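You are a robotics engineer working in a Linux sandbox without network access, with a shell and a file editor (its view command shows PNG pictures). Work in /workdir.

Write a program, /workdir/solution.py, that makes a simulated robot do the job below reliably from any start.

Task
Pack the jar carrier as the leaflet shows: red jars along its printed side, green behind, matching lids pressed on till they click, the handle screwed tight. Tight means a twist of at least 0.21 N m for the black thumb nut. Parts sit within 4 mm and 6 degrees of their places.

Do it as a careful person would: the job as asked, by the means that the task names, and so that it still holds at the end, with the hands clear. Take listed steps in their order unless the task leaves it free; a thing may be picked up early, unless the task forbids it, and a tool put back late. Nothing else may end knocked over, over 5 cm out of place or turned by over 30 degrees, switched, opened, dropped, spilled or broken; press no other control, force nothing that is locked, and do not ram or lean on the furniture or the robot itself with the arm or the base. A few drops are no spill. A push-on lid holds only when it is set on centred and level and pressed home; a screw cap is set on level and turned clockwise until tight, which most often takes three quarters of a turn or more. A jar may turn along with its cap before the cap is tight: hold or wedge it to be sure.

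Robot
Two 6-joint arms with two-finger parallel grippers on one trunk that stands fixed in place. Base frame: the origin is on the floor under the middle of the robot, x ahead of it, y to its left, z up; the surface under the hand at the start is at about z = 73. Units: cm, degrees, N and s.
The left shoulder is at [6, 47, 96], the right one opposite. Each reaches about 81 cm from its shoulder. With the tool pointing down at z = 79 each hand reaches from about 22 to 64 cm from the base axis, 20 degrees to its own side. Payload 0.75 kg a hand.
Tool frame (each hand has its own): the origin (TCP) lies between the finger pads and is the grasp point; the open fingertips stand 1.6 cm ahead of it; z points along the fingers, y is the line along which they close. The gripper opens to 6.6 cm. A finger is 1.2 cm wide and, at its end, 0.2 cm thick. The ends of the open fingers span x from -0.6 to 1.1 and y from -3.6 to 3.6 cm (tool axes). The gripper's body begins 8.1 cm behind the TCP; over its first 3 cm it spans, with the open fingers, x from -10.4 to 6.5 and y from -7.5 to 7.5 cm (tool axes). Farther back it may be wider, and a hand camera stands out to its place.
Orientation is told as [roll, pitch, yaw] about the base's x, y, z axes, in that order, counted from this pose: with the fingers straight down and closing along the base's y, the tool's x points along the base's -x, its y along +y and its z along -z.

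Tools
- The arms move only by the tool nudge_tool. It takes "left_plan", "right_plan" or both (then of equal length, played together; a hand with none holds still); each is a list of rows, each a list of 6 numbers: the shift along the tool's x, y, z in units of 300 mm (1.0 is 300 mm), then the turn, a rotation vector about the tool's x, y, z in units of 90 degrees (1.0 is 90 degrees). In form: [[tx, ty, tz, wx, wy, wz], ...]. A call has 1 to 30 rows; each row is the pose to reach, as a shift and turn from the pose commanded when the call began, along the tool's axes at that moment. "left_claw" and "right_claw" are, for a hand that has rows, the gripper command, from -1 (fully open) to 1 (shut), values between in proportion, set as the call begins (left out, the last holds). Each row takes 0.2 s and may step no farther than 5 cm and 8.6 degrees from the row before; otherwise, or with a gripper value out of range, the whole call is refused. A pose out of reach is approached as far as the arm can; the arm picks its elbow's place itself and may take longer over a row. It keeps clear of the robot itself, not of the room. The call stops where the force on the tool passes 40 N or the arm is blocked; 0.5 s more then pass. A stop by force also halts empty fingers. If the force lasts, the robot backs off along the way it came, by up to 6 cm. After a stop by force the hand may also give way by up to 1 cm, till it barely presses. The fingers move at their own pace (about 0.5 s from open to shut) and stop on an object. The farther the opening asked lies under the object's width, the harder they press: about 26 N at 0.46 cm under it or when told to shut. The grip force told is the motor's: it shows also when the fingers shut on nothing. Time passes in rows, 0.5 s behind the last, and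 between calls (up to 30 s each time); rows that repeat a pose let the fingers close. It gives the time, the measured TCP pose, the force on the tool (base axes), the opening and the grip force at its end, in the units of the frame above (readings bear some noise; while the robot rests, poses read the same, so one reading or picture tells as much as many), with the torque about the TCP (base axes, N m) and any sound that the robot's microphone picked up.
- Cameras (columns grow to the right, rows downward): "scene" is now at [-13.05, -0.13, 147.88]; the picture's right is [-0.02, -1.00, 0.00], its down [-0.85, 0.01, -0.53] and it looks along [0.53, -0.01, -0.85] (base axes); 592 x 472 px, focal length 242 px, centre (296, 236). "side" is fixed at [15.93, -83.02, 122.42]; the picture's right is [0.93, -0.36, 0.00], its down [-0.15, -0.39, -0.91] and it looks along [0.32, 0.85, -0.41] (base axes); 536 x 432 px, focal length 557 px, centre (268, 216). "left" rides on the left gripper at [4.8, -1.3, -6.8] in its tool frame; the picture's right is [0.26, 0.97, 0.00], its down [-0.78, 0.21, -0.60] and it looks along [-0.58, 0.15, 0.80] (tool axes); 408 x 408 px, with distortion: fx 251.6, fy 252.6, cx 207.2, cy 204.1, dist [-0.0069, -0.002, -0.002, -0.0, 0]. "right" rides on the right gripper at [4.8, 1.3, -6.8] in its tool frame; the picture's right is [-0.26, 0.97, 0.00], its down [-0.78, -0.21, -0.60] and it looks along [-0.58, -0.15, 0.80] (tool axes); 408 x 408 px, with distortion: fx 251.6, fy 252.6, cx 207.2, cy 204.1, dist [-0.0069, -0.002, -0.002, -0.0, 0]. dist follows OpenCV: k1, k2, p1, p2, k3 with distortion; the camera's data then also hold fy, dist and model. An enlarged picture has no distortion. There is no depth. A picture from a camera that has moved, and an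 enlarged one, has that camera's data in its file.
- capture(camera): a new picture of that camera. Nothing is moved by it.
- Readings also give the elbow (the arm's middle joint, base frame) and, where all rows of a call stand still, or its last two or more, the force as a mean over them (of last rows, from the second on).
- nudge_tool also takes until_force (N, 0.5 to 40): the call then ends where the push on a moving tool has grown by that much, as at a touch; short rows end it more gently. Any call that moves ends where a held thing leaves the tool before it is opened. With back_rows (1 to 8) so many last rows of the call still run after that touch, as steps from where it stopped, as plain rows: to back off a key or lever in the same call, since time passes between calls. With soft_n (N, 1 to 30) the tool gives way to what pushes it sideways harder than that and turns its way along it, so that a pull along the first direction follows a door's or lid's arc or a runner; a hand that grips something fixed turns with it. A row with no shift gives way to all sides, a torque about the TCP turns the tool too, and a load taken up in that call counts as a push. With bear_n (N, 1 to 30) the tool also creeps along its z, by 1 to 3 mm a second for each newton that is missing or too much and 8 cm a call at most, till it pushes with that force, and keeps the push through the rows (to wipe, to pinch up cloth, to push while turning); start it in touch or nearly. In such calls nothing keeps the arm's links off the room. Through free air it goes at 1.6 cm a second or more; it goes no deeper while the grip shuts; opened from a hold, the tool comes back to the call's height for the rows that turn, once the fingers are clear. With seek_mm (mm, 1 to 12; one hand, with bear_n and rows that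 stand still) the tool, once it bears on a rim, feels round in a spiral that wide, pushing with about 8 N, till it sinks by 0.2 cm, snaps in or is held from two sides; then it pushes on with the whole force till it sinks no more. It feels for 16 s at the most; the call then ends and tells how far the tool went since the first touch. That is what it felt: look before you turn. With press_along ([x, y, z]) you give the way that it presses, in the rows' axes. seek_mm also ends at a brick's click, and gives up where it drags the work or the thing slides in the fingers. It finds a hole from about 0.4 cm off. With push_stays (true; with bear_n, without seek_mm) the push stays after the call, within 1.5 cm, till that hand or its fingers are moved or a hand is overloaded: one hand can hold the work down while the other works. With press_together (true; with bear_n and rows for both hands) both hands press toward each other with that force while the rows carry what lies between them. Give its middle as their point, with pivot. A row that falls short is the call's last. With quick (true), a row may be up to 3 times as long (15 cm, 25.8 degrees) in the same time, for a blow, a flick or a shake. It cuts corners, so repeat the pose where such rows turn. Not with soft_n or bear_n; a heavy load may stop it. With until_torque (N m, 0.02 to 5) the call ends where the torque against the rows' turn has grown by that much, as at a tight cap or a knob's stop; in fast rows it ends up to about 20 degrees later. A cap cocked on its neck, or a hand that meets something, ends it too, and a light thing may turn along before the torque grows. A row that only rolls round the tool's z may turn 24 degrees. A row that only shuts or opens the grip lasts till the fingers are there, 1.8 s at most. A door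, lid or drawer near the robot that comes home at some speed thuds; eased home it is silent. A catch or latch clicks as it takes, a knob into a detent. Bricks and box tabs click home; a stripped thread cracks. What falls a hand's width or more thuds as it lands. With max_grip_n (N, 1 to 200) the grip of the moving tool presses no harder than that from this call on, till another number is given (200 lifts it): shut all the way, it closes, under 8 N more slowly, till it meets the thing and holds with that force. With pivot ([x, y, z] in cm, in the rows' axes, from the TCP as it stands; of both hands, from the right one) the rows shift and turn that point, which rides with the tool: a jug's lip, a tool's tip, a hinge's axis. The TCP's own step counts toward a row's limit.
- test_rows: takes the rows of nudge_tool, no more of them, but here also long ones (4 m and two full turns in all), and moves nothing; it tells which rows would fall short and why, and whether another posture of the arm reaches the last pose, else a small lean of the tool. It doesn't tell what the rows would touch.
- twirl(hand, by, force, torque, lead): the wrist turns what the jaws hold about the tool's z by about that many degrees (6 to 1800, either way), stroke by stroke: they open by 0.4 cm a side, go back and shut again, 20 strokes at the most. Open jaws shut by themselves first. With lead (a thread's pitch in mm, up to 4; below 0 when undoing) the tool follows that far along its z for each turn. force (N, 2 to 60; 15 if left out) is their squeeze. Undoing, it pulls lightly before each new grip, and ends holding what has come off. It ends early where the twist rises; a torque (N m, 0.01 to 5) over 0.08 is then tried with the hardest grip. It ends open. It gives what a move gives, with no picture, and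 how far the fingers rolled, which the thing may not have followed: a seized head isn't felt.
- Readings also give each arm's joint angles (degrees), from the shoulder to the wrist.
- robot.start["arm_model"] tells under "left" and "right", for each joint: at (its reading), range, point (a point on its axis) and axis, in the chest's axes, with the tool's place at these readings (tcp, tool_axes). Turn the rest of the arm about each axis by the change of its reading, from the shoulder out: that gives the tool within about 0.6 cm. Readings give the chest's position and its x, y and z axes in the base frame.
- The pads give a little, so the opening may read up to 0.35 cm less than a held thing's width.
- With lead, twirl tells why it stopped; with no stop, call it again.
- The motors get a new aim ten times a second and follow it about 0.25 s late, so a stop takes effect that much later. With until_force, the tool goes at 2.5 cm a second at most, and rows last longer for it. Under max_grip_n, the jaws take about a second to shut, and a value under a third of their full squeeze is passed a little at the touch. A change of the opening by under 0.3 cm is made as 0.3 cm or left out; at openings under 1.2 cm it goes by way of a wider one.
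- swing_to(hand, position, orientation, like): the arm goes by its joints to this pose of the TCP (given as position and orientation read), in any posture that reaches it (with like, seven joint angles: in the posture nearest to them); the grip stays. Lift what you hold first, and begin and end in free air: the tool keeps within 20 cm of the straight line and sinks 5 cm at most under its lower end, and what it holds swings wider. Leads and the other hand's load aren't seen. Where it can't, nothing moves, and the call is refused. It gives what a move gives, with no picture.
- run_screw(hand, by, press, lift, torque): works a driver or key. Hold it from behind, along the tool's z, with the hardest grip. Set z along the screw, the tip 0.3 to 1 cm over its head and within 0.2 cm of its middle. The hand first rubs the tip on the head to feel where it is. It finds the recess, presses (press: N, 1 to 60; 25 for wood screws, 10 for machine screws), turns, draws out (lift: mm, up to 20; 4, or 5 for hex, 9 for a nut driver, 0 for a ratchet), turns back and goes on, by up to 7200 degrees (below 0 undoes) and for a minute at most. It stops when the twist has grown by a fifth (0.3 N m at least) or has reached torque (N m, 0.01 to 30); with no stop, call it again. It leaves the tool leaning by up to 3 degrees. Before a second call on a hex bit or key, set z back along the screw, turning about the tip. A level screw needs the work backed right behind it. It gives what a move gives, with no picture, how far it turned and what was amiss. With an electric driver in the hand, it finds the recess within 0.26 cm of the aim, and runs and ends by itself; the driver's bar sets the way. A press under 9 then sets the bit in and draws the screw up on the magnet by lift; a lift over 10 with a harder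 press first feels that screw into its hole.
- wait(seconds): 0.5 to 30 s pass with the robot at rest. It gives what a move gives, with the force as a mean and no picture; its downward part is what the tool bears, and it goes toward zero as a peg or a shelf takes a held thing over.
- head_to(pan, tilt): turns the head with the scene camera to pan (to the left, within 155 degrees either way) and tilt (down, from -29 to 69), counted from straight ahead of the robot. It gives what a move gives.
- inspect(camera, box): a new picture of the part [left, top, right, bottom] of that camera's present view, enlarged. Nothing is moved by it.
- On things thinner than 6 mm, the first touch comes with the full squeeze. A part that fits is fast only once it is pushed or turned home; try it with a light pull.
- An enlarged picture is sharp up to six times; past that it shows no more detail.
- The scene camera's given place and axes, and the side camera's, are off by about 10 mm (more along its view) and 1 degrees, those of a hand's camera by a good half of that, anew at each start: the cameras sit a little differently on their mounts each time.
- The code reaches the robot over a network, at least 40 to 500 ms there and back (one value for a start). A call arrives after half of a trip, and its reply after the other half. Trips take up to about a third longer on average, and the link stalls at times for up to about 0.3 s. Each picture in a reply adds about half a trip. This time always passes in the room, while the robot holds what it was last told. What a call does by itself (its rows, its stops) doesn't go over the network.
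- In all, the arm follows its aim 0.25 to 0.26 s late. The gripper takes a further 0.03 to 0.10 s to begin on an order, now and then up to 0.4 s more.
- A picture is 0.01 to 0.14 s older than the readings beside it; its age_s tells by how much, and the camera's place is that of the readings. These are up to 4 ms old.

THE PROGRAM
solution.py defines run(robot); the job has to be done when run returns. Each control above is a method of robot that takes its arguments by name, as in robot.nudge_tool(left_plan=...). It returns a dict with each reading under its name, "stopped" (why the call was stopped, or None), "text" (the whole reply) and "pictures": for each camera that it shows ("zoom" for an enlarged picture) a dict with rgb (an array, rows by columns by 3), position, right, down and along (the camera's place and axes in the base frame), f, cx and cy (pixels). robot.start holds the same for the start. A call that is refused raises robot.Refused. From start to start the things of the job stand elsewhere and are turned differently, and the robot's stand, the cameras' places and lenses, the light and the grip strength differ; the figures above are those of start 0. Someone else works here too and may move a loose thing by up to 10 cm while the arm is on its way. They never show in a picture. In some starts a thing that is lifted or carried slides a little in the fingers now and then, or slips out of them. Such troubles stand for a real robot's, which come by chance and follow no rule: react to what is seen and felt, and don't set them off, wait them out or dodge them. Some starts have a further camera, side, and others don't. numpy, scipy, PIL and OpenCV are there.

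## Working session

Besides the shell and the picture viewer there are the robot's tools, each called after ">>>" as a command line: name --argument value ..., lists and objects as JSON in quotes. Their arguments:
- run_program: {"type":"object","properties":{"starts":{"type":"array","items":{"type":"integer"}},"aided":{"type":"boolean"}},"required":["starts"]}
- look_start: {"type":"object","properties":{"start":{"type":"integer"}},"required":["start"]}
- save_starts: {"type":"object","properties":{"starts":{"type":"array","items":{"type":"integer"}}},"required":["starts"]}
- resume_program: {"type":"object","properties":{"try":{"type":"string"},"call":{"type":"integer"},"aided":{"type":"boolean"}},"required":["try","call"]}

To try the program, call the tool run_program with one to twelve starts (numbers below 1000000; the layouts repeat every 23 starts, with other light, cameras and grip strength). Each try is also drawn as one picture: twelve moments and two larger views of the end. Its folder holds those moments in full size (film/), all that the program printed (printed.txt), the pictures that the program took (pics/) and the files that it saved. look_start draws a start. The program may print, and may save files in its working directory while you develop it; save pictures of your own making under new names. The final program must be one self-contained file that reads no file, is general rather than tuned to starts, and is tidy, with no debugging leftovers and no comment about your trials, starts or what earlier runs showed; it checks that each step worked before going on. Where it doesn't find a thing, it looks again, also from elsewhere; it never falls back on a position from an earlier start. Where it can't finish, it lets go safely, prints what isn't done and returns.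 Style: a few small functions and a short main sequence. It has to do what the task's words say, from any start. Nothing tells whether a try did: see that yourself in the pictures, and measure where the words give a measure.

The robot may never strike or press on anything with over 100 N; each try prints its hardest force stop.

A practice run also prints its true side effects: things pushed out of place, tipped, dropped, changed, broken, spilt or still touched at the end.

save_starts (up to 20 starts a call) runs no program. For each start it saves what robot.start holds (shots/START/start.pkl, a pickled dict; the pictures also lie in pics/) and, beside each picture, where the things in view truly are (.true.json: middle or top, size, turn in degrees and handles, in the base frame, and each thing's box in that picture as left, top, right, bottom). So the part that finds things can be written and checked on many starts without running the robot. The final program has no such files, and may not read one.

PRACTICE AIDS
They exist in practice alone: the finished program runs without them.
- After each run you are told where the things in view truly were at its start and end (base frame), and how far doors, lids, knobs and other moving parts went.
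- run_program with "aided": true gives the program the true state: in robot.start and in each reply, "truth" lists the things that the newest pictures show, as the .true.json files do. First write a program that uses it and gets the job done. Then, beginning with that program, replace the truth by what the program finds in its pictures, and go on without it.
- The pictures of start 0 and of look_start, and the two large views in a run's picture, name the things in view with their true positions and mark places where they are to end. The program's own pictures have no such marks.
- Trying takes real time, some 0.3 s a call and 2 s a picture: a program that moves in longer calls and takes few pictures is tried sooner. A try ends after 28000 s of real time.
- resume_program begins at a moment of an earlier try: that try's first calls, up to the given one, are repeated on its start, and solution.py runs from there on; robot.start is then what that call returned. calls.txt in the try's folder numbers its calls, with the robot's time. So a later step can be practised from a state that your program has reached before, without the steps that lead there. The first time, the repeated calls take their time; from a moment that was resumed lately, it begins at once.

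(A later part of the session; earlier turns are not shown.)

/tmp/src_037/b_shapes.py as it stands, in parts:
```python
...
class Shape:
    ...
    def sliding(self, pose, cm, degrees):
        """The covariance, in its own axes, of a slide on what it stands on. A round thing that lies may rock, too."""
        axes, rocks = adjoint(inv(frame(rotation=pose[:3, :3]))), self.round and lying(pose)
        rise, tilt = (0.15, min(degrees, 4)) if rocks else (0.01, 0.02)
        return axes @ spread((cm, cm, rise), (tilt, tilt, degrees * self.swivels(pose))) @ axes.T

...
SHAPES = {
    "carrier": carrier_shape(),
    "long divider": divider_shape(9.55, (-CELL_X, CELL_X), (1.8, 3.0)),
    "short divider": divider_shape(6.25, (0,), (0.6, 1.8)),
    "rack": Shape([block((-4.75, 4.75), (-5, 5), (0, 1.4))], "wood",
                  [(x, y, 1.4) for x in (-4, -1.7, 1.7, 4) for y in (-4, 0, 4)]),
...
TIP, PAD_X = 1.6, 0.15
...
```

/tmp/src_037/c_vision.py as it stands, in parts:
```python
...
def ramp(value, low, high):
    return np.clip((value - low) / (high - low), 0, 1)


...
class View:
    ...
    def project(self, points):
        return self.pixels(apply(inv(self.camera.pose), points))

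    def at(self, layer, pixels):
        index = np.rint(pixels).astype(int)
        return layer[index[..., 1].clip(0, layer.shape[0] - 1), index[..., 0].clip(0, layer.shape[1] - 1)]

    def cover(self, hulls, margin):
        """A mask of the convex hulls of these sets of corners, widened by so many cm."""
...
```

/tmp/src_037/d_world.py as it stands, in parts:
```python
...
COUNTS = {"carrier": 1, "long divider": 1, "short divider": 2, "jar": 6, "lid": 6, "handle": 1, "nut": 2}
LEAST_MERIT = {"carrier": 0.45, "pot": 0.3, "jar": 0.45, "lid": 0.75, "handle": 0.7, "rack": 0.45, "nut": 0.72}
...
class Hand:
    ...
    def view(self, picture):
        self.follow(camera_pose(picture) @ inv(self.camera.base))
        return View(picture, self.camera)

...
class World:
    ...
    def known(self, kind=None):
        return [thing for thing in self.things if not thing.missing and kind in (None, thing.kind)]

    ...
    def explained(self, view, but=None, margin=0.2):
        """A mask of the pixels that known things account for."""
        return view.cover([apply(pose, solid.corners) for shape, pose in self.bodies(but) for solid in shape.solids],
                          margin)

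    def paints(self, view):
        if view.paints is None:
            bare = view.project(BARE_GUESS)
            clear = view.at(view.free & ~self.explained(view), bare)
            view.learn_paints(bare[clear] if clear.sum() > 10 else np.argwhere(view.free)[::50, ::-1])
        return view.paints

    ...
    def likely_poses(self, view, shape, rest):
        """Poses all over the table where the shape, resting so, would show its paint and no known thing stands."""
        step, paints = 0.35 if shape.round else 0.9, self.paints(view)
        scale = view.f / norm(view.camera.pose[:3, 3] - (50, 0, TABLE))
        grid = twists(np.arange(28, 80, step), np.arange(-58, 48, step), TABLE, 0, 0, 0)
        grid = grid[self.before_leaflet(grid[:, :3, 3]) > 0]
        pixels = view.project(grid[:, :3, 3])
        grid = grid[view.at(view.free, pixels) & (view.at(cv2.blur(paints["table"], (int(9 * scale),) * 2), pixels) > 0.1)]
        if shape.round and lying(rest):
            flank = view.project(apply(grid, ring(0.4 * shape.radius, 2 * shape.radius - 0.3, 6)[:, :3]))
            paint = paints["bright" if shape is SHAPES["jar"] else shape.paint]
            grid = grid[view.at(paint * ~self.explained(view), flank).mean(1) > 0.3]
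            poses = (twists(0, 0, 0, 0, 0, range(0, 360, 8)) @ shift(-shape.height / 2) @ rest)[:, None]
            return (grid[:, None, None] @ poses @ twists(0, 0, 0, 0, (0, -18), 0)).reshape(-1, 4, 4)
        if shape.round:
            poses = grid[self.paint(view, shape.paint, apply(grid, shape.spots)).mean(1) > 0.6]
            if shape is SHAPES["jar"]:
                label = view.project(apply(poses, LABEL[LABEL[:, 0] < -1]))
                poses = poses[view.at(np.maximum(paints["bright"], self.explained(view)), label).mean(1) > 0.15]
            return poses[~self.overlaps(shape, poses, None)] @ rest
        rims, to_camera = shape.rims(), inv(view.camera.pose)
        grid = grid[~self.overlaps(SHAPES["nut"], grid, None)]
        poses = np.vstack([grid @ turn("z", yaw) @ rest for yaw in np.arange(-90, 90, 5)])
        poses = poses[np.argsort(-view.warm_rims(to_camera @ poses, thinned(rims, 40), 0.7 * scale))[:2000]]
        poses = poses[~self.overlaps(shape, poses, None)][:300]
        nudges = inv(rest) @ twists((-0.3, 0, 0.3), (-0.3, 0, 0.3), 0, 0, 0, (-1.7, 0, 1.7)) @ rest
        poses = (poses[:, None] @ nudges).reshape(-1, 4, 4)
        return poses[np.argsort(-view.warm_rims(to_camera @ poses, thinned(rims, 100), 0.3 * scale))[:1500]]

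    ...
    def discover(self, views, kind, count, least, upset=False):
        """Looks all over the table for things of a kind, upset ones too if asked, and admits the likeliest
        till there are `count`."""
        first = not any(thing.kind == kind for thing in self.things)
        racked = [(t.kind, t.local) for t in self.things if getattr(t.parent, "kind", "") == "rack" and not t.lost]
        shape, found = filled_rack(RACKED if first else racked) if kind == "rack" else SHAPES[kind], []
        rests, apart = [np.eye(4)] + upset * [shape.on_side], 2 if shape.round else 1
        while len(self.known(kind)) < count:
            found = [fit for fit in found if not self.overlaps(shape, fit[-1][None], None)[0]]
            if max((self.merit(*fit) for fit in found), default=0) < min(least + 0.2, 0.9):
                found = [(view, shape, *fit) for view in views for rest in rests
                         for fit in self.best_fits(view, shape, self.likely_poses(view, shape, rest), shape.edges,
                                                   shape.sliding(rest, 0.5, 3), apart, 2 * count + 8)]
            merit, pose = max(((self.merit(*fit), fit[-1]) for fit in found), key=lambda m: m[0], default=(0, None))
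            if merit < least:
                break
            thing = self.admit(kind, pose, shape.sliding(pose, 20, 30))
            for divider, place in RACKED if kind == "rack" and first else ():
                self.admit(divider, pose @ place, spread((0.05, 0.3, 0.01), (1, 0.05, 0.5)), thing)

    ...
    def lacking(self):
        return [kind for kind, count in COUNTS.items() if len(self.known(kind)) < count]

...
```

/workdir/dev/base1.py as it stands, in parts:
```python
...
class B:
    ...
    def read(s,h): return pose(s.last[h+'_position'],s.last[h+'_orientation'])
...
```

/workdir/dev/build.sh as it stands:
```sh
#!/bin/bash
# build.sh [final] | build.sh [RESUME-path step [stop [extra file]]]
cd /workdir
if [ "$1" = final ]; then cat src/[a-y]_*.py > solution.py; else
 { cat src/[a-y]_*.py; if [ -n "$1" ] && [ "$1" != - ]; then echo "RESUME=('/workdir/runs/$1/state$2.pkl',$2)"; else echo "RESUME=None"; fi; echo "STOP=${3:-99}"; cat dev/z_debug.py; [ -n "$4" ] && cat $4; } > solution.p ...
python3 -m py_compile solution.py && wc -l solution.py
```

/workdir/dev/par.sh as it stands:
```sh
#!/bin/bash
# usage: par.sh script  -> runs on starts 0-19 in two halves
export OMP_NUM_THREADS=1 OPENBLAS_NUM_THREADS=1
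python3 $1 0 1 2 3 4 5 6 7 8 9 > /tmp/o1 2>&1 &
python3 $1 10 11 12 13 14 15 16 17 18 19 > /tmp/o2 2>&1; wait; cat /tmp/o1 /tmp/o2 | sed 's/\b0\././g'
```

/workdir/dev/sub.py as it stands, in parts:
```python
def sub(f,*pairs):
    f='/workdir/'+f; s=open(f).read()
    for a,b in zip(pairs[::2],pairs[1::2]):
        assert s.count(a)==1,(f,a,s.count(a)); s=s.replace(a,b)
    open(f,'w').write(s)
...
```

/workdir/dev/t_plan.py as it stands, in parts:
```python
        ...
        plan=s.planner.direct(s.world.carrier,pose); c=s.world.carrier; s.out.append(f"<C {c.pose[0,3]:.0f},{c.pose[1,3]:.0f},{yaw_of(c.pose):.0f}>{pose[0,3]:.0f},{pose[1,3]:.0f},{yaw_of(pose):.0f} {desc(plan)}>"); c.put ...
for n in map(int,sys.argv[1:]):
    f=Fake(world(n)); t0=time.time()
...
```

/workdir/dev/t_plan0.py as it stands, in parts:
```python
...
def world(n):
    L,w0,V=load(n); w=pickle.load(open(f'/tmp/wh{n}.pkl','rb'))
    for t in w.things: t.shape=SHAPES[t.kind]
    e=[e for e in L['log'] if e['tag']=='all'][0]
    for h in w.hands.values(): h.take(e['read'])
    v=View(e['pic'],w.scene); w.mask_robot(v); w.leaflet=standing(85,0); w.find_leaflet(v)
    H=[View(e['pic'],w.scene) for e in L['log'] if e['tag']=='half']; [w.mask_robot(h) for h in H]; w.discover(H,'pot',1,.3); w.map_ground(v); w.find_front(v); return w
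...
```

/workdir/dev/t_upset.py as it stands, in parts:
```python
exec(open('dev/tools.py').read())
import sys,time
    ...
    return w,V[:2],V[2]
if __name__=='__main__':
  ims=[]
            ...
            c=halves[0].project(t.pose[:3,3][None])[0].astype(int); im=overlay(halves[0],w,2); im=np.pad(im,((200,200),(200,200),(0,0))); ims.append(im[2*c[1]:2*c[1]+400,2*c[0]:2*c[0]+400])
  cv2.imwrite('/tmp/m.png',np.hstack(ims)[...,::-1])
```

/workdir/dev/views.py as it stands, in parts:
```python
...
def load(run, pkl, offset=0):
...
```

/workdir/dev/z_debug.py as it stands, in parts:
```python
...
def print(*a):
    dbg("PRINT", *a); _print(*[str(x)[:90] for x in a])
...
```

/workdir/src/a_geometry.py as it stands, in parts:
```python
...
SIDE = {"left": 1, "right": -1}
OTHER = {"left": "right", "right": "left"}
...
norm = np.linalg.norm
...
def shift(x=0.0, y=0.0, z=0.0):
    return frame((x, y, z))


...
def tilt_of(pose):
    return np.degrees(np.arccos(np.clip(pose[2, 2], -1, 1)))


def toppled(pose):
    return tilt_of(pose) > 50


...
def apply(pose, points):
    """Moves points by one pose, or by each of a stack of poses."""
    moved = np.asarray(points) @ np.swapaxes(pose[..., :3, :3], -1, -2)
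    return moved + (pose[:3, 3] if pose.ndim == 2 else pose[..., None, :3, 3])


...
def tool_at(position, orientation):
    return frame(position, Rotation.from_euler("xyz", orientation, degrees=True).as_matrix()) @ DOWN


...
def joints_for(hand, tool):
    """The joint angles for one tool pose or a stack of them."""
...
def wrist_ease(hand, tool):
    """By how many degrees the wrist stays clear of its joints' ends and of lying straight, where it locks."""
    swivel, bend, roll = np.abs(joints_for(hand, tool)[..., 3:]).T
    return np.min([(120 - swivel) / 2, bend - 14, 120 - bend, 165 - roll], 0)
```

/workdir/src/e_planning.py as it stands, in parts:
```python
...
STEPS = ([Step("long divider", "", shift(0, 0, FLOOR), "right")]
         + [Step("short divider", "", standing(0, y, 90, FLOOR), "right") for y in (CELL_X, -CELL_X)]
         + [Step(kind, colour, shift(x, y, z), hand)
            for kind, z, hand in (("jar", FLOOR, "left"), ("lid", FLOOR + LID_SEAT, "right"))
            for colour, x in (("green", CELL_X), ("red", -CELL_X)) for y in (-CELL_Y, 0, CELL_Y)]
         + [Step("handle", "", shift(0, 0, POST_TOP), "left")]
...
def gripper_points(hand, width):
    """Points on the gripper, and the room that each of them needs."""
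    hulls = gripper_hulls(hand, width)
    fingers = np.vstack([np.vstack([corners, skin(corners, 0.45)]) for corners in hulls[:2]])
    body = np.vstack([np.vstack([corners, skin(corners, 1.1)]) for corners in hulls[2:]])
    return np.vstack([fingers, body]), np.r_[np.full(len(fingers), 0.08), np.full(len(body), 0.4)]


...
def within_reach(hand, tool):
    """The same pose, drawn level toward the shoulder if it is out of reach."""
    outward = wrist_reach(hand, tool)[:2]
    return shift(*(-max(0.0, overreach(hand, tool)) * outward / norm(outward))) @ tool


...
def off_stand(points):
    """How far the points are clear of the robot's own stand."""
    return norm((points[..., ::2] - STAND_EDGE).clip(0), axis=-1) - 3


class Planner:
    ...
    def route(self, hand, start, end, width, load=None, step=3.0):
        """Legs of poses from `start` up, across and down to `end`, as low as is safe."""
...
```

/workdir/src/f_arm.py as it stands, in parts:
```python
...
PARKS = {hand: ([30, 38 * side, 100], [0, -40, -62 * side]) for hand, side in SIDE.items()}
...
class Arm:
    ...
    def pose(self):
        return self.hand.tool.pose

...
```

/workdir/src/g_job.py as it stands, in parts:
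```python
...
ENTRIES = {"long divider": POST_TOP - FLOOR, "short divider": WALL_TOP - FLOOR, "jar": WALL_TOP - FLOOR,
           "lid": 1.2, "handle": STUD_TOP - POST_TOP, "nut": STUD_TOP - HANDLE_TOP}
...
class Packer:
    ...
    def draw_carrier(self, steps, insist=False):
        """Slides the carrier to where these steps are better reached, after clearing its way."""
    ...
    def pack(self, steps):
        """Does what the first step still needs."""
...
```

```bash
cd /workdir; export OMP_NUM_THREADS=1 OPENBLAS_NUM_THREADS=1; cat > dev/t_route.py <<'E'
# plays the sequence with perfect execution and checks the routes' joint paths
src=open('dev/t_plan.py').read(); exec(src[:src.index("for n in map")])
USED=[0]; _swing=swing
def swing(*a): USED[0]+=a[3]>2; return _swing(*a)
class Router(Fake):
    def __init__(s,w): super().__init__(w); s.at={h:tool_at(*PARKS[h]) for h in SIDE}; s.notes=[]
    def goto(s,hand,pose,width,load=None):
        if norm(s.at[hand]-pose)<1e-6: return
        USED[0]=0; legs=s.planner.route(hand,s.at[hand],pose,width,None,2.5 if load else 4.0)
        P=np.array([s.at[hand]]+[p for l in legs for p in l]); q=joints_for(hand,P); ease=wrist_ease(hand,P).min(); jump=np.abs(np.diff(q,axis=0)).max()
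        st=off_stand(apply(P,gripper_points(hand,round(width,1))[0])).min()
        if USED[0] or ease<-2 or jump>35 or q[:,2].max()>129 or st<0: s.notes.append(f"{'SWING ' if USED[0] else ''}{hand[0]} {P[0,:3,3].round()}>{P[-1,:3,3].round()} ease {ease:.0f} jump {jump:.0f} elbow {q[:,2].max():.0f} top {P[:,2,3].max():.0f} stand {st:.1f}")
        s.at[hand]=pose
    def visit(s,plan,pose,h):
        s.goto(OTHER[plan.hand],tool_at(*PARKS[OTHER[plan.hand]]),6.6); s.goto(plan.hand,within_reach(plan.hand,shift(0,0,h)@pose@plan.grasp.tool),min(6.6,plan.grasp.width+1.4))
    def pick(s,arm,thing,plan): s.visit(plan,plan.source,thing.top-(plan.source@plan.grasp.tool)[2,3]+TIP+2); super().pick(arm,thing,plan)
    def put_on_table(s,arm,goal): s.visit(s.plan,goal,3); super().put_on_table(arm,goal)
    def insert(s,arm,step): s.visit(s.plan,s.plan.goal,ENTRIES[step.kind]+2.5); super().insert(arm,step)
    def home(s):
        for h in SIDE: s.goto(h,tool_at(*PARKS[h]),6.6)
if __name__=='__main__':
  for n in map(int,sys.argv[1:]):
    f=Router(world(n)); t0=time.time()
    try:
        for number,step in enumerate(STEPS):
            if number in (0,1,3): f.draw_carrier(STEPS[number:])
            f.pack(STEPS[number:])
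        f.home()
    except Trouble as e: f.notes.append('FAIL '+str(e))
    print(n,*f.notes,round(time.time()-t0),'s',sep=' | ',flush=True)
E
dev/build.sh - 0 99; python3 dev/smoke.py 9; nproc; timeout 560 dev/par.sh dev/t_route.py
```

```text
2450 solution.py
The carrier is packed.
calls 498 sim 492.0 real 59
1
0 | l [34. 27. 78.]>[ 30.  38. 100.] ease 18 jump 14 elbow 130 top 100 stand 9.8 | 34 | s
1 | l [35. 21. 78.]>[ 30.  38. 100.] ease 12 jump 14 elbow 130 top 100 stand 10.1 | l [ 30.  38. 100.]>[42. 27. 83.] ease 4 jump 32 elbow 129 top 100 stand 15.5 | l [69. 30. 83.]>[42. 26. 82.] ease -2 jump 50 elbow 118 top 86 stand 13.0 | l [37.  6. 86.]>[ 30.  38. 100.] ease 10 jump 26 elbow 129 top 100 stand 11.7 | 36 | s
2 | l [35. 28. 78.]>[ 30.  38. 100.] ease 19 jump 10 elbow 130 top 100 stand 10.1 | 33 | s
3 | l [ 30.  38. 100.]>[35.  7. 78.] ease 15 jump 22 elbow 129 top 100 stand 10.8 | r [ 36. -16.  78.]>[ 30. -38. 100.] ease 18 jump 14 elbow 129 top 100 stand 11.4 | r [ 30. -38. 100.]>[ 36. -16.  78.] ease 18 jump 11 elbow 129 top 100 stand 10.8 | 43 | s
4 | l [36.  5. 86.]>[ 30.  38. 100.] ease 7 jump 34 elbow 130 top 100 stand 10.3 | 33 | s
5 | 42 | s
6 | 32 | s
7 | r [ 36. -36.  78.]>[ 30. -38. 100.] ease 15 jump 17 elbow 130 top 100 stand 11.8 | l [34. 27. 78.]>[ 30.  38. 100.] ease 18 jump 14 elbow 130 top 100 stand 9.8 | r [ 30. -38. 100.]>[ 36. -36.  78.] ease 16 jump 17 elbow 129 top 100 stand 11.9 | 30 | s
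8 | r [ 36. -19.  78.]>[ 30. -38. 100.] ease 18 jump 14 elbow 129 top 100 stand 11.4 | r [ 30. -38. 100.]>[ 36. -19.  78.] ease 16 jump 20 elbow 129 top 100 stand 11.6 | 36 | s
9 | 27 | s
10 | 32 | s
11 | 40 | s
12 | l [33. 19. 78.]>[ 30.  38. 100.] ease 21 jump 16 elbow 129 top 100 stand 8.8 | 32 | s
13 | l [ 30.  38. 100.]>[38. 36. 83.] ease 9 jump 24 elbow 130 top 100 stand 13.7 | l [34. -9. 78.]>[ 30.  38. 100.] ease 0 jump 33 elbow 131 top 100 stand 4.8 | r [ 30. -38. 100.]>[35. -9. 78.] ease 23 jump 13 elbow 129 top 100 stand 10.3 | 62 | s
14 | l [34. 16. 78.]>[ 30.  38. 100.] ease 13 jump 28 elbow 130 top 100 stand 9.0 | r [ 30. -38. 100.]>[ 34. -31.  78.] ease 17 jump 18 elbow 130 top 100 stand 9.7 | 32 | s
15 | r [36.  1. 78.]>[ 30. -38. 100.] ease 13 jump 11 elbow 129 top 100 stand 10.4 | r [36.  1. 78.]>[ 30. -38. 100.] ease 10 jump 11 elbow 129 top 100 stand 9.8 | r [36.  1. 78.]>[ 30. -38. 100.] ease 14 jump 12 elbow 129 top 100 stand 10.1 | 48 | s
16 | l [ 30.  38. 100.]>[34.  3. 78.] ease 19 jump 13 elbow 129 top 100 stand 9.8 | l [35. 27. 78.]>[ 30.  38. 100.] ease 18 jump 13 elbow 130 top 100 stand 10.6 | l [37.  5. 86.]>[ 30.  38. 100.] ease 10 jump 31 elbow 129 top 100 stand 11.7 | r [ 30. -38. 100.]>[ 36. -34.  78.] ease 17 jump 17 elbow 129 top 100 stand 11.6 | 28 | s
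17 | r [ 30. -38. 100.]>[35. -2. 78.] ease 19 jump 15 elbow 129 top 100 stand 10.2 | r [ 36. -19.  78.]>[ 30. -38. 100.] ease 18 jump 14 elbow 129 top 100 stand 11.4 | l [71. 21. 83.]>[41. 23. 82.] ease -1 jump 38 elbow 115 top 86 stand 12.5 | r [ 30. -38. 100.]>[ 36. -19.  78.] ease 16 jump 24 elbow 129 top 100 stand 11.9 | 36 | s
18 | 35 | s
19 | l [34. 19. 78.]>[ 30.  38. 100.] ease 12 jump 13 elbow 130 top 100 stand 9.2 | 33 | s
```

```bash
cd /workdir; export OMP_NUM_THREADS=1 OPENBLAS_NUM_THREADS=1; sed -n 60,162p src/b_shapes.py; python3 -c "
import pickle;s=pickle.load(open('shots/0/start.pkl','rb'));print([j['range'] for j in s['arm_model']['left']['joints']] if 'joints' in s['arm_model']['left'] else s['arm_model']['left'].keys())"; ls runs/037_start0/*.pkl | grep snap; ls runs/037_start9/snap*
```

```text
        count = int(2 * norm(triangle - np.roll(triangle, 1, 0), axis=1).max() / step) + 1
        shares = [(i, j, count - i - j) for i in range(count + 1) for j in range(count + 1 - i)]
        points.append(np.array(shares) @ triangle / count)
    points = np.vstack([corners] + points)
    return points[np.unique(np.floor(points / step), axis=0, return_index=True)[1]]


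class Shape:
    """Solids, the edges that they show, and spots on top where their paint is tested."""

    def __init__(self, solids, paint, spots, marks=()):
        self.solids, self.paint, self.spots = solids, paint, np.array(spots, float)[:, :3]
        self.corners = np.vstack([solid.corners for solid in solids])
        self.height = self.corners[:, 2].max()
        self.round = all(solid.tube for solid in solids)
        edges = [s.edges if s.tube else s.edges[self.creased(s.edges)] for s in solids]
        self.edges = np.vstack(edges + list(marks))
        self.skin = np.vstack([self.corners] + [skin(solid.corners, 0.8) for solid in solids])
        self.radius = norm(self.corners[:, :2], axis=1).max()
        self.on_side = shift(0, 0, self.corners[:, 0].max()) @ turn("y", 90)
        self.on_head = shift(0, 0, self.height) @ turn("y", 180)

    def swivels(self, pose):
        """Whether a turn about the vertical would show."""
        return not self.round or lying(pose)

    def sliding(self, pose, cm, degrees):
        """The covariance, in its own axes, of a slide on what it stands on. A round thing that lies may rock, too."""
        axes, rocks = adjoint(inv(frame(rotation=pose[:3, :3]))), self.round and lying(pose)
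        rise, tilt = (0.15, min(degrees, 4)) if rocks else (0.01, 0.02)
        return axes @ spread((cm, cm, rise), (tilt, tilt, degrees * self.swivels(pose))) @ axes.T

    def rims(self):
        """The edges of blocks that lie on the whole's convex hull, each with the normals of its two faces,
        ordered so that the edge's normal in a picture points outward when the first one faces the camera."""
        hull, rims = ConvexHull(self.corners).equations, []
        for solid in (solid for solid in self.solids if not solid.tube):
            for edge in solid.edges[self.creased(solid.edges)]:
                if (hull[:, :3] @ edge[:3] + hull[:, 3]).max() > -0.01:
                    first, second = solid.planes[np.abs(solid.planes @ np.r_[edge[:3], 1]) < 1e-3, :3]
                    rims.append(np.r_[edge[:3], np.cross(first, second), first, second])
        return np.array(rims)

    def creased(self, edges):
        """False where two blocks meet flush."""
        probes = np.array(list(itertools.product((-0.03, 0.03), repeat=3)))
        filled = sum(np.any([s.distances(edges[:, :3] + probe) < 0 for s in self.solids], 0) for probe in probes)
        return filled % 4 != 0

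    def outline(self, eye):
        """The edges, with the flanks of round parts as they lie when seen from `eye`."""
        edges = [self.edges]
        for y, radius, low, high in (solid.tube for solid in self.solids if solid.tube):
            toward = np.arctan2(eye[1] - y, eye[0])
            half = np.arccos(radius / max(np.hypot(eye[0], eye[1] - y), radius))
            for angle in (toward - half, toward + half) if half > 0.2 else ():
                u, v = radius * np.cos(angle), y + radius * np.sin(angle)
                edges.append(line((u, v, low), (u, v, high), 0.35))
        return np.vstack(edges)


FLOOR, WALL_TOP, POST_TOP, STUD_TOP, STUD_Y, STUD_RADIUS = 0.8, 4.5, 11.8, 15.0, 10.55, 0.38
STUD_AXES = np.array([(0, y, z) for y in (-STUD_Y, STUD_Y) for z in np.arange(STUD_TOP - STUD_RADIUS, WALL_TOP, -0.8)])
CELL_X, CELL_Y, DIVIDER_HEIGHT, JAR_TOP, LID_SEAT, HANDLE_TOP = 3.3, 6.6, 3.6, 6.8, 5.75, POST_TOP + 1.6


def carrier_shape():
    solids = [block((-7.15, 7.15), (-11.45, 11.45), (0, FLOOR))]
    for s in (-1, 1):
        solids += [block((6.35 * s, 7.15 * s), (-11.45, 11.45), (FLOOR, WALL_TOP)),
                   block((-6.35, 6.35), (9.65 * s, 11.45 * s), (FLOOR, WALL_TOP)),
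                   block((-1.1, 1.1), (9.86 * s, 11.45 * s), (WALL_TOP, POST_TOP)),
                   rod(STUD_RADIUS, (POST_TOP, STUD_TOP), y=STUD_Y * s, rims=())]
    return Shape(solids, "wood", [(x, y, 2) for x in (-6, 0, 6) for y in (-10.5, -5, 0, 5, 10.5)])


def divider_shape(half, notches, notch_z):
    marks = [line((x, y + side, notch_z[0]), (x, y + side, notch_z[1]), 0.3)
             for x in (-0.25, 0.25) for y in notches for side in (-0.3, 0.3)]
    spots = [(0, y, z) for y in np.linspace(1 - half, half - 1, 6) for z in (2.2, 3.2)]
    return Shape([block((-0.25, 0.25), (-half, half), (0, DIVIDER_HEIGHT))], "wood", spots, marks)


RACK_SLOTS = (-3.5, 0.0, 3.5)
SHAPES = {
    "carrier": carrier_shape(),
    "long divider": divider_shape(9.55, (-CELL_X, CELL_X), (1.8, 3.0)),
    "short divider": divider_shape(6.25, (0,), (0.6, 1.8)),
    "rack": Shape([block((-4.75, 4.75), (-5, 5), (0, 1.4))], "wood",
                  [(x, y, 1.4) for x in (-4, -1.7, 1.7, 4) for y in (-4, 0, 4)]),
    "handle": Shape([block((-1.1, 1.1), (-12, 12), (0, 1.6))], "wood", line((0, -12, 1.3), (0, 12, 1.3), 2),
                    [ring(0.47, 1.6, 14, y=y) for y in (-STUD_Y, STUD_Y)]),
    "jar": Shape([rod(2.5, (0.25, 5.55), rims=(0.25, 1.48, 5.06)), rod(2.21, (5.55, 6.6), rims=()),
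                  rod(2.03, (6.6, JAR_TOP), rims=(JAR_TOP,))], "pale", ring(1.4, JAR_TOP, 8)),
    "lid": Shape([rod(2.6, (0, 1.4))], "bright", ring(1.8, 1.4, 8)),
    "nut": Shape([rod(1.47, (0.6, 1.8)), rod(0.9, (0, 0.6), rims=(0,))], "black", ring(0.9, 1.8, 8),
                 [ring(0.36, 1.8, 10)]),
    "pot": Shape([rod(5.5, (0, 9.4))], "green", [(-5, y, z) for y in (-2, 0, 2) for z in (1, 4, 7)]),
}
RACKED = [(kind, shift(x, 0, 0.6)) for kind, x in zip(("short divider", "short divider", "long divider"), RACK_SLOTS)]
LABEL = np.vstack([ring(2.5, z, 20)[:, :3] for z in (1.8, 2.5, 3.3, 4.7)])
HOLLOW = ring(2.25, 0.3, 40)

dict_keys(['at', 'range', 'point', 'axis', 'slides', 'tcp', 'tool_axes'])
runs/037_start0/snap_on_head.pkl
runs/037_start0/snap_on_side.pkl
runs/037_start9/snap_end.pkl
runs/037_start9/snap_on_head.pkl
runs/037_start9/snap_on_side.pkl
```

```bash
cd /workdir; export OMP_NUM_THREADS=1 OPENBLAS_NUM_THREADS=1; python3 -c "
import pickle;s=pickle.load(open('shots/0/start.pkl','rb'));print(s['arm_model']['left']['range'])"; cat dev/lib.py | head -30; cat > dev/t_snap.py <<'E'
exec(open('dev/tools.py').read())
import sys,time
def snap(run,tag):
    class U(pickle.Unpickler):
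        def persistent_load(s, i): return globals()[i[1]] if i[0] == "cls" else SHAPES[i[1]]
    return U(open(f'runs/{run}/snap_{tag}.pkl','rb')).load()
if __name__=='__main__':
  ims=[]
  for run,tag in [('037_start0','on_side'),('037_start0','on_head'),('037_start9','on_side'),('037_start9','on_head'),('037_start9','end'),('037_start12','on_side'),('037_start12','end')]:
    st=snap(run,tag); w,halves=st['world'],st['halves']
    odd=[t for t in w.known() if t.kind=='nut' or t.kind=='lid' and toppled(t.pose)]; true=[(t.kind,t.pose) for t in odd]
    print(run,tag,[(k,p[:2,3].round(1).tolist(),round(tilt_of(p))) for k,p in true])
    for k,p in true:
        v=halves[0] if p[1,3]>0 else halves[1]; c=v.project(p[:3,3][None])[0].astype(int); im=np.pad(v.rgb,((40,40),(40,40),(0,0)))[c[1]:c[1]+80,c[0]:c[0]+80]
        im=cv2.resize(im,None,fx=2,fy=2,interpolation=cv2.INTER_CUBIC); cv2.putText(im,f'{tilt_of(p):.0f}',(2,14),0,.5,(255,0,0),1); ims.append(im)
    for t in odd: t.lost=True
    old=w.merit; log=[]
    def merit(*f): m=old(*f); log.append((round(float(m),2),round(float(f[2]),2),tuple(f[3][:2,3].round(1).tolist()),round(tilt_of(f[3])))); return m
    w.merit=merit
    for kind in w.lacking():
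        log.clear(); t0=time.time(); w.discover(halves,kind,COUNTS[kind],LEAST_MERIT[kind],True)
        print('   ',kind,f'{time.time()-t0:.1f}s found',[(t.pose[:2,3].round(1).tolist(),round(tilt_of(t.pose))) for t in odd if t.kind==kind and not t.lost],'\n       ',*sorted(set(log),reverse=True)[:7])
  ims+=[ims[0]*0]*(-len(ims)%7); cv2.imwrite('/tmp/m.png',np.vstack([np.hstack(ims[i:i+7]) for i in range(0,len(ims),7)])[...,::-1])
E
python3 - <<'E'
exec(open('/workdir/dev/sub.py').read())
sub('/workdir/src/d_world.py','rests, apart = [np.eye(4)] + upset * [shape.on_side], 2 if shape.round else 1','rests, apart = [np.eye(4)] + upset * [shape.on_side] + (upset and kind == "nut") * [shape.on_head], 2 if shape.round else 1')
E
timeout 560 python3 dev/t_snap.py
```

```text
[[-175.0, 175.0], [-104.0, 70.0], [0.0, 0.0], [2.0, 178.0], [-175.0, 175.0], [-105.0, 126.0], [-175.0, 175.0]]
import sys,pickle,glob,time,os
for f in sorted(glob.glob('/workdir/src/[a-y]_*.py')): exec(compile(open(f).read(),f,'exec'))
np.set_printoptions(suppress=True,linewidth=200,precision=3)
037_start0 on_side [('lid', [38.4, -39.7], 90), ('nut', [34.8, 9.7], 89), ('nut', [35.6, -9.8], 94)]
    lid 2.4s found [([38.4, -39.7], 91)] 
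        (0.82, 0.82, (38.4, -39.7), 91) (0.81, 0.81, (37.4, -38.7), 89) (0.63, 0.63, (52.3, -46.4), 73) (0.62, 0.62, (50.5, -44.0), 70) (0.61, 0.64, (36.4, 45.3), 70) (0.61, 0.61, (39.3, -40.3), 0) (0.5, 0.56, (38.8, -43.9), 0)
    nut 6.0s found [([35.3, -9.9], 92), ([64.9, -55.4], 88)] 
        (0.92, 0.92, (35.3, -9.9), 92) (0.74, 0.74, (64.9, -55.4), 88) (0.67, 0.67, (34.6, -9.1), 0) (0.66, 0.69, (51.9, 33.7), 66) (0.65, 0.65, (67.2, -56.7), 92) (0.63, 0.63, (76.3, -28.7), 92) (0.62, 0.64, (43.2, 33.8), 66)
037_start0 on_head [('lid', [59.4, -29.1], 180), ('nut', [34.8, 9.7], 90), ('nut', [35.1, -9.0], 180)]
    lid 2.6s found [([59.4, -29.1], 0)] 
        (0.85, 0.85, (59.4, -29.1), 0) (0.67, 0.67, (34.3, 46.7), 74) (0.66, 0.66, (35.2, 44.9), 89) (0.66, 0.66, (33.9, 45.5), 91) (0.63, 0.63, (51.6, -47.0), 74) (0.59, 0.63, (36.4, 45.3), 71) (0.57, 0.57, (54.1, -55.2), 0)
    nut 6.1s found [([34.7, 9.6], 93), ([34.8, -8.9], 0)] 
        (0.92, 0.92, (34.7, 9.6), 93) (0.85, 0.85, (34.8, -8.9), 0) (0.7, 0.73, (43.4, 33.8), 66) (0.7, 0.7, (68.3, -58.9), 88) (0.69, 0.69, (67.2, -56.7), 92) (0.67, 0.67, (33.5, -8.3), 91) (0.63, 0.63, (70.9, 33.8), 66)
037_start9 on_side [('lid', [38.7, -10.5], 85), ('nut', [35.1, 6.4], 88), ('nut', [45.1, 21.3], 0)]
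    lid 3.0s found [([38.6, -10.5], 86)] 
        (0.88, 0.88, (38.6, -10.5), 86) (0.88, 0.88, (37.7, -9.6), 94) (0.66, 0.66, (52.0, -38.6), 92) (0.58, 0.65, (51.4, -43.0), 71) (0.56, 0.56, (49.2, -53.2), 0) (0.54, 0.54, (39.5, -10.4), 0) (0.5, 0.64, (40.4, 45.4), 72)
    nut 6.4s found [([45.1, 21.3], 0), ([35.2, 6.4], 92)] 
        (0.93, 0.93, (45.1, 21.3), 0) (0.88, 0.88, (35.2, 6.4), 92) (0.79, 0.79, (43.6, 20.9), 89) (0.78, 0.78, (60.6, -54.4), 86) (0.7, 0.7, (64.8, -47.5), 91) (0.69, 0.69, (63.2, -46.5), 90) (0.66, 0.69, (51.4, 38.3), 66)
037_start9 on_head [('lid', [36.0, -1.9], 180), ('nut', [34.9, 12.0], 180), ('nut', [45.1, 21.2], 0)]
    lid 3.6s found [([36.0, -1.9], 0)] 
        (0.92, 0.92, (36.0, -1.9), 0) (0.91, 0.91, (36.0, -1.9), 0) (0.7, 0.7, (34.8, -2.5), 93) (0.69, 0.69, (52.3, -42.0), 70) (0.69, 0.69, (35.3, -1.9), 72) (0.53, 0.53, (38.9, -42.2), 0) (0.48, 0.48, (53.0, -43.9), 0)
    nut 6.1s found [([45.1, 21.2], 0), ([34.5, 11.9], 0)] 
        (0.9, 0.9, (45.1, 21.2), 0) (0.77, 0.77, (34.5, 11.9), 0) (0.74, 0.74, (43.6, 20.9), 89) (0.74, 0.74, (35.2, 12.2), 71) (0.7, 0.7, (65.5, -50.7), 91) (0.69, 0.69, (63.3, -46.6), 91) (0.68, 0.68, (52.8, -42.8), 68)
037_start9 end [('nut', [39.0, -8.0], 0), ('nut', [45.1, 21.2], 0)]
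    nut 3.6s found [([39.0, -8.0], 0), ([45.1, 21.2], 0)] 
        (0.97, 0.97, (39.0, -8.0), 0) (0.92, 0.92, (45.1, 21.2), 0) (0.77, 0.77, (43.6, 20.9), 88) (0.74, 0.74, (60.6, -54.5), 86) (0.7, 0.73, (51.4, 38.3), 66) (0.7, 0.7, (39.7, -7.9), 75) (0.69, 0.69, (66.7, -51.5), 91)
037_start12 on_side [('lid', [38.6, -8.5], 90), ('nut', [34.0, 20.9], 89), ('nut', [35.2, 14.9], 88)]
    lid 3.5s found [([38.6, -8.5], 91)] 
        (0.93, 0.93, (38.6, -8.5), 91) (0.93, 0.93, (37.7, -7.5), 90) (0.63, 0.63, (33.1, 48.1), 71) (0.62, 0.62, (44.4, -49.6), 73) (0.48, 0.48, (54.2, -46.5), 0) (0.44, 0.44, (54.0, -43.1), 0) (0.4, 0.4, (46.0, -39.0), 0)
    nut 6.4s found [([34.0, 20.9], 88), ([35.2, 14.9], 89)] 
        (0.94, 0.94, (34.0, 20.9), 88) (0.89, 0.89, (35.2, 14.9), 89) (0.8, 0.8, (66.9, -50.0), 90) (0.73, 0.73, (69.6, -50.5), 93) (0.72, 0.72, (69.1, -53.1), 86) (0.64, 0.66, (50.3, 39.1), 65) (0.64, 0.64, (47.9, -34.5), 71)
037_start12 end [('nut', [34.1, 20.8], 0), ('nut', [35.8, -9.8], 0)]
    nut 7.1s found [([35.8, -9.8], 0), ([34.1, 20.8], 0)] 
        (0.98, 0.98, (35.8, -9.8), 0) (0.89, 0.89, (34.1, 20.8), 0) (0.7, 0.7, (36.5, -9.9), 75) (0.7, 0.7, (34.7, 21.2), 75) (0.66, 0.66, (66.9, -50.0), 91) (0.59, 0.66, (46.3, 39.0), 66) (0.56, 0.56, (62.0, 39.7), 0)Traceback (most recent call last):
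  File "<stdin>", line 2, in <module>
  File "<string>", line 2, in sub
FileNotFoundError: [Errno 2] No such file or directory: '/workdir//workdir/src/d_world.py'
```

```bash
cd /workdir; export OMP_NUM_THREADS=1 OPENBLAS_NUM_THREADS=1; python3 - <<'E'
exec(open('/workdir/dev/sub.py').read())
sub('src/d_world.py','rests, apart = [np.eye(4)] + upset * [shape.on_side], 2 if shape.round else 1','rests, apart = [np.eye(4), shape.on_side, shape.on_head][:1 + upset * (1 + (kind == "nut"))], 2 if shape.round else 1')
sub('dev/t_snap.py',"round(tilt_of(f[3])))); return m","round(tilt_of(f[3])),halo(w,*f))); return m","if __name__","""def halo(w,view,shape,s,pose):
    hulls, unexplained = [apply(pose, solid.corners) for solid in shape.solids], ~w.explained(view)
    h = view.cover(hulls, 1.0) & ~view.cover(hulls, 0.3) & view.free & unexplained; b=view.cover(hulls,0)&view.free
    return round(float(w.paints(view)["table"][h].mean()),2),round(float(w.paints(view)[shape.paint][b].mean()),2)
if __name__""","[:7])","[:5])")
E
timeout 560 python3 dev/t_snap.py
```

```text
037_start0 on_side [('lid', [38.4, -39.7], 90), ('nut', [34.8, 9.7], 89), ('nut', [35.6, -9.8], 94)]
    lid 2.6s found [([38.4, -39.7], 91)] 
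        (0.82, 0.82, (38.4, -39.7), 91, (0.77, 0.96)) (0.81, 0.81, (37.4, -38.7), 89, (0.78, 0.96)) (0.63, 0.63, (52.3, -46.4), 73, (0.52, 0.7)) (0.62, 0.62, (50.5, -44.0), 70, (0.57, 0.55)) (0.61, 0.64, (36.4, 45.3), 70, (0.38, 0.11))
    nut 6.8s found [([35.3, -9.9], 92), ([64.9, -55.4], 88)] 
        (0.92, 0.92, (35.3, -9.9), 92, (1.0, 0.87)) (0.74, 0.74, (64.9, -55.4), 88, (0.96, 0.19)) (0.67, 0.67, (34.6, -9.1), 0, (1.0, 0.8)) (0.66, 0.69, (51.9, 33.7), 66, (0.38, 0.79)) (0.65, 0.65, (67.2, -56.7), 92, (0.96, 0.23))
037_start0 on_head [('lid', [59.4, -29.1], 180), ('nut', [34.8, 9.7], 90), ('nut', [35.1, -9.0], 180)]
    lid 2.7s found [([59.4, -29.1], 0)] 
        (0.85, 0.85, (59.4, -29.1), 0, (1.0, 0.94)) (0.67, 0.67, (34.3, 46.7), 74, (0.51, 0.04)) (0.66, 0.66, (35.2, 44.9), 89, (0.58, 0.06)) (0.66, 0.66, (33.9, 45.5), 91, (0.57, 0.06)) (0.63, 0.63, (51.6, -47.0), 74, (0.43, 0.93))
    nut 4.2s found [([34.7, 9.6], 93), ([35.1, -9.0], 180)] 
        (0.92, 0.92, (34.7, 9.6), 93, (1.0, 0.78)) (0.91, 0.91, (35.1, -9.0), 180, (1.0, 0.9)) (0.85, 0.85, (34.8, -8.9), 0, (1.0, 0.89)) (0.7, 0.73, (43.4, 33.8), 66, (0.39, 0.78)) (0.7, 0.7, (68.3, -58.9), 88, (0.95, 0.24))
037_start9 on_side [('lid', [38.7, -10.5], 85), ('nut', [35.1, 6.4], 88), ('nut', [45.1, 21.3], 0)]
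    lid 3.0s found [([38.6, -10.5], 86)] 
        (0.88, 0.88, (38.6, -10.5), 86, (1.0, 0.96)) (0.88, 0.88, (37.7, -9.6), 94, (1.0, 0.95)) (0.66, 0.66, (52.0, -38.6), 92, (0.58, 0.46)) (0.58, 0.65, (51.4, -43.0), 71, (0.36, 0.99)) (0.56, 0.56, (49.2, -53.2), 0, (0.55, 0.74))
    nut 7.5s found [([45.1, 21.3], 0), ([35.2, 6.4], 92)] 
        (0.93, 0.93, (45.1, 21.3), 0, (1.0, 0.87)) (0.88, 0.88, (35.2, 6.4), 92, (1.0, 0.94)) (0.79, 0.79, (43.6, 20.9), 89, (1.0, 0.9)) (0.78, 0.78, (60.6, -54.4), 86, (0.99, 0.19)) (0.73, 0.73, (45.6, 21.4), 180, (1.0, 0.9))
037_start9 on_head [('lid', [36.0, -1.9], 180), ('nut', [34.9, 12.0], 180), ('nut', [45.1, 21.2], 0)]
    lid 3.7s found [([36.0, -1.9], 0)] 
        (0.92, 0.92, (36.0, -1.9), 0, (1.0, 0.93)) (0.91, 0.91, (36.0, -1.9), 0, (1.0, 0.95)) (0.7, 0.7, (34.8, -2.5), 93, (0.69, 0.93)) (0.69, 0.69, (52.3, -42.0), 70, (0.52, 0.7)) (0.69, 0.69, (35.3, -1.9), 72, (1.0, 0.91))
    nut 4.3s found [([34.9, 12.0], 180), ([45.1, 21.2], 0)] 
        (0.91, 0.91, (34.9, 12.0), 180, (1.0, 0.87)) (0.9, 0.9, (45.1, 21.2), 0, (1.0, 0.88)) (0.77, 0.77, (34.5, 11.9), 0, (1.0, 0.86)) (0.74, 0.74, (43.6, 20.9), 89, (1.0, 0.9)) (0.74, 0.74, (35.2, 12.2), 71, (1.0, 0.85))
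037_start9 end [('nut', [39.0, -8.0], 0), ('nut', [45.1, 21.2], 0)]
    nut 4.6s found [([39.0, -8.0], 0), ([45.1, 21.2], 0)] 
        (0.97, 0.97, (39.0, -8.0), 0, (1.0, 0.88)) (0.92, 0.92, (45.1, 21.2), 0, (1.0, 0.87)) (0.77, 0.77, (43.6, 20.9), 88, (1.0, 0.9)) (0.75, 0.75, (39.4, -8.1), 180, (1.0, 0.89)) (0.74, 0.74, (60.6, -54.5), 86, (0.99, 0.2))
037_start12 on_side [('lid', [38.6, -8.5], 90), ('nut', [34.0, 20.9], 89), ('nut', [35.2, 14.9], 88)]
    lid 3.5s found [([38.6, -8.5], 91)] 
        (0.93, 0.93, (38.6, -8.5), 91, (1.0, 0.91)) (0.93, 0.93, (37.7, -7.5), 90, (1.0, 0.92)) (0.63, 0.63, (33.1, 48.1), 71, (0.72, 0.01)) (0.62, 0.62, (44.4, -49.6), 73, (0.62, 0.25)) (0.48, 0.48, (54.2, -46.5), 0, (0.5, 0.84))
    nut 6.7s found [([34.0, 20.9], 88), ([35.2, 14.9], 89)] 
        (0.94, 0.94, (34.0, 20.9), 88, (1.0, 0.87)) (0.89, 0.89, (35.2, 14.9), 89, (1.0, 0.84)) (0.8, 0.8, (66.9, -50.0), 90, (0.96, 0.26)) (0.73, 0.73, (69.6, -50.5), 93, (0.94, 0.46)) (0.72, 0.72, (69.1, -53.1), 86, (1.0, 0.62))
037_start12 end [('nut', [34.1, 20.8], 0), ('nut', [35.8, -9.8], 0)]
    nut 8.0s found [([35.8, -9.8], 0), ([34.1, 20.8], 0)] 
        (0.98, 0.98, (35.8, -9.8), 0, (1.0, 0.86)) (0.89, 0.89, (34.1, 20.8), 0, (1.0, 0.89)) (0.7, 0.7, (36.5, -9.9), 75, (1.0, 0.86)) (0.7, 0.7, (34.7, 21.2), 75, (1.0, 0.89)) (0.69, 0.69, (36.2, -9.8), 180, (1.0, 0.88))
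```

View /tmp/m.png

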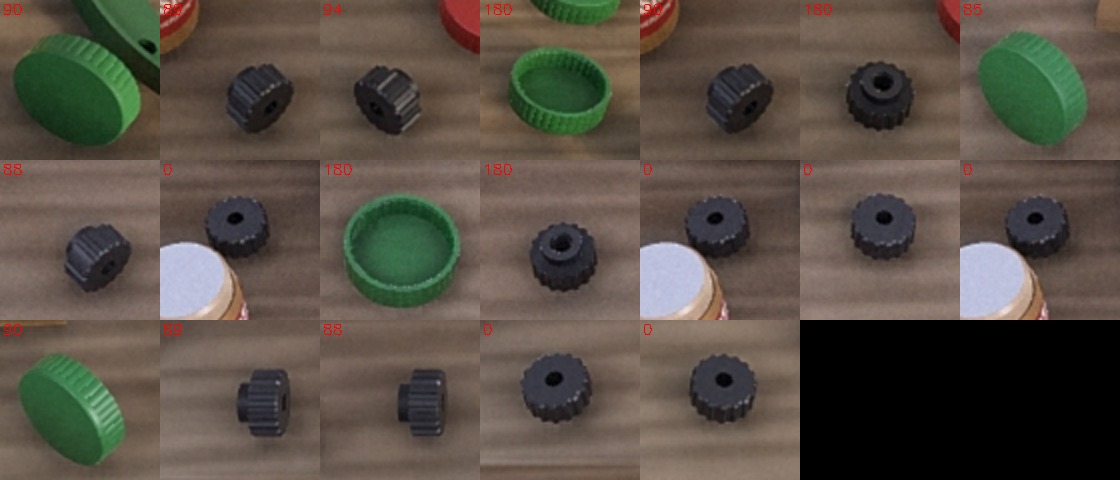

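```bash
cd /workdir; export OMP_NUM_THREADS=1 OPENBLAS_NUM_THREADS=1; python3 - <<'E'
exec(open('/workdir/dev/sub.py').read())
sub('src/d_world.py',
'''            paint = paints["bright" if shape is SHAPES["jar"] else shape.paint]
            grid = grid[view.at(paint * ~self.explained(view), flank).mean(1) > 0.3]
''','''            paint, least = ("bright", 0.3) if shape is SHAPES["jar"] else (shape.paint, 0.6)
            grid = grid[view.at(paints[paint] * ~self.explained(view), flank).mean(1) > least]
''',
'''        if shape.round:
            return merit
''','''        if shape.round and shape is not SHAPES["jar"] and toppled(pose):
            merit *= ramp(self.paints(view)[shape.paint][body].mean(), 0.4, 0.75)
        if shape.round:
            return merit
''',
'''        rests, apart = [np.eye(4), shape.on_side, shape.on_head][:1 + upset * (1 + (kind == "nut"))], 2 if shape.round else 1
''','''        rests = [np.eye(4)] + upset * [shape.on_side] + (upset and kind == "nut") * [shape.on_head]
''','shape.sliding(rest, 0.5, 3), apart, 2 * count + 8)]','shape.sliding(rest, 0.5, 3), 1 + shape.round, 2 * count + 8)]')
E
timeout 560 python3 dev/t_snap.py | cut -c1-250
```

```text
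037_start0 on_side [('lid', [38.4, -39.7], 90), ('nut', [34.8, 9.7], 89), ('nut', [35.6, -9.8], 94)]
    lid 2.0s found [([38.4, -39.7], 91)] 
        (0.82, 0.82, (38.4, -39.7), 91, (0.77, 0.96)) (0.81, 0.81, (37.4, -38.7), 89, (0.78, 0.96)) (0.61, 0.61, (39.3, -40.3), 0, (0.77, 0.95)) (0.5, 0.56, (38.8, -43.9), 0, (0.35, 0.55)) (0.49, 0.49, (54.1, -55.3), 0, (0.57, 0.85))
    nut 4.3s found [([35.3, -9.9], 92)] 
        (0.92, 0.92, (35.3, -9.9), 92, (1.0, 0.87)) (0.67, 0.67, (34.6, -9.1), 0, (1.0, 0.8)) (0.66, 0.69, (51.9, 33.7), 66, (0.38, 0.79)) (0.62, 0.64, (43.2, 33.8), 66, (0.39, 0.77)) (0.59, 0.59, (64.6, 34.0), 0, (0.43, 0.48))
037_start0 on_head [('lid', [59.4, -29.1], 180), ('nut', [34.8, 9.7], 90), ('nut', [35.1, -9.0], 180)]
    lid 1.6s found [([59.4, -29.1], 0)] 
        (0.85, 0.85, (59.4, -29.1), 0, (1.0, 0.94)) (0.57, 0.57, (54.1, -55.2), 0, (0.57, 0.84)) (0.47, 0.47, (53.4, -51.2), 0, (0.49, 0.84)) (0.47, 0.47, (38.9, -47.5), 0, (0.8, 0.64)) (0.45, 0.45, (53.1, -48.5), 0, (0.49, 0.86))
    nut 2.5s found [([34.7, 9.6], 93), ([35.1, -9.0], 180)] 
        (0.92, 0.92, (34.7, 9.6), 93, (1.0, 0.78)) (0.91, 0.91, (35.1, -9.0), 180, (1.0, 0.9)) (0.85, 0.85, (34.8, -8.9), 0, (1.0, 0.89)) (0.7, 0.73, (43.4, 33.8), 66, (0.39, 0.78)) (0.67, 0.67, (33.5, -8.3), 91, (1.0, 0.92))
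037_start9 on_side [('lid', [38.7, -10.5], 85), ('nut', [35.1, 6.4], 88), ('nut', [45.1, 21.3], 0)]
    lid 2.1s found [([38.6, -10.5], 86)] 
        (0.88, 0.88, (38.6, -10.5), 86, (1.0, 0.96)) (0.88, 0.88, (37.7, -9.6), 94, (1.0, 0.95)) (0.65, 0.65, (49.1, -37.4), 90, (0.48, 0.86)) (0.56, 0.56, (49.2, -53.2), 0, (0.55, 0.74)) (0.54, 0.54, (39.5, -10.4), 0, (1.0, 0.83))
    nut 4.9s found [([45.1, 21.3], 0), ([35.2, 6.4], 92)] 
        (0.93, 0.93, (45.1, 21.3), 0, (1.0, 0.87)) (0.88, 0.88, (35.2, 6.4), 92, (1.0, 0.94)) (0.79, 0.79, (43.6, 20.9), 89, (1.0, 0.9)) (0.73, 0.73, (45.6, 21.4), 180, (1.0, 0.9)) (0.66, 0.69, (51.4, 38.3), 66, (0.38, 0.79))
037_start9 on_head [('lid', [36.0, -1.9], 180), ('nut', [34.9, 12.0], 180), ('nut', [45.1, 21.2], 0)]
    lid 2.5s found [([36.0, -1.9], 0)] 
        (0.92, 0.92, (36.0, -1.9), 0, (1.0, 0.93)) (0.91, 0.91, (36.0, -1.9), 0, (1.0, 0.95)) (0.69, 0.69, (35.3, -1.9), 72, (1.0, 0.91)) (0.53, 0.53, (38.9, -42.2), 0, (0.69, 0.66)) (0.48, 0.48, (53.0, -43.9), 0, (0.49, 0.86))
    nut 3.0s found [([34.9, 12.0], 180), ([45.1, 21.2], 0)] 
        (0.91, 0.91, (34.9, 12.0), 180, (1.0, 0.87)) (0.9, 0.9, (45.1, 21.2), 0, (1.0, 0.88)) (0.77, 0.77, (34.5, 11.9), 0, (1.0, 0.86)) (0.74, 0.74, (43.6, 20.9), 89, (1.0, 0.9)) (0.74, 0.74, (35.2, 12.2), 71, (1.0, 0.85))
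037_start9 end [('nut', [39.0, -8.0], 0), ('nut', [45.1, 21.2], 0)]
    nut 3.2s found [([39.0, -8.0], 0), ([45.1, 21.2], 0)] 
        (0.97, 0.97, (39.0, -8.0), 0, (1.0, 0.88)) (0.92, 0.92, (45.1, 21.2), 0, (1.0, 0.87)) (0.77, 0.77, (43.6, 20.9), 88, (1.0, 0.9)) (0.75, 0.75, (39.4, -8.1), 180, (1.0, 0.89)) (0.72, 0.72, (45.6, 21.4), 180, (1.0, 0.89))
037_start12 on_side [('lid', [38.6, -8.5], 90), ('nut', [34.0, 20.9], 89), ('nut', [35.2, 14.9], 88)]
    lid 2.3s found [([38.6, -8.5], 91)] 
        (0.93, 0.93, (38.6, -8.5), 91, (1.0, 0.91)) (0.93, 0.93, (37.7, -7.5), 90, (1.0, 0.92)) (0.48, 0.48, (54.2, -46.5), 0, (0.5, 0.84)) (0.44, 0.44, (54.0, -43.1), 0, (0.5, 0.87)) (0.4, 0.4, (46.0, -39.0), 0, (0.54, 0.68))
    nut 5.1s found [([34.0, 20.9], 88), ([35.2, 14.9], 89)] 
        (0.94, 0.94, (34.0, 20.9), 88, (1.0, 0.87)) (0.89, 0.89, (35.2, 14.9), 89, (1.0, 0.84)) (0.65, 0.75, (45.8, 39.0), 65, (0.35, 0.77)) (0.64, 0.66, (50.3, 39.1), 65, (0.39, 0.79)) (0.5, 0.5, (69.2, -52.8), 0, (1.0, 0.45))
037_start12 end [('nut', [34.1, 20.8], 0), ('nut', [35.8, -9.8], 0)]
    nut 5.4s found [([35.8, -9.8], 0), ([34.1, 20.8], 0)] 
        (0.98, 0.98, (35.8, -9.8), 0, (1.0, 0.86)) (0.89, 0.89, (34.1, 20.8), 0, (1.0, 0.89)) (0.7, 0.7, (36.5, -9.9), 75, (1.0, 0.86)) (0.7, 0.7, (34.7, 21.2), 75, (1.0, 0.89)) (0.69, 0.69, (36.2, -9.8), 180, (1.0, 0.88))
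```

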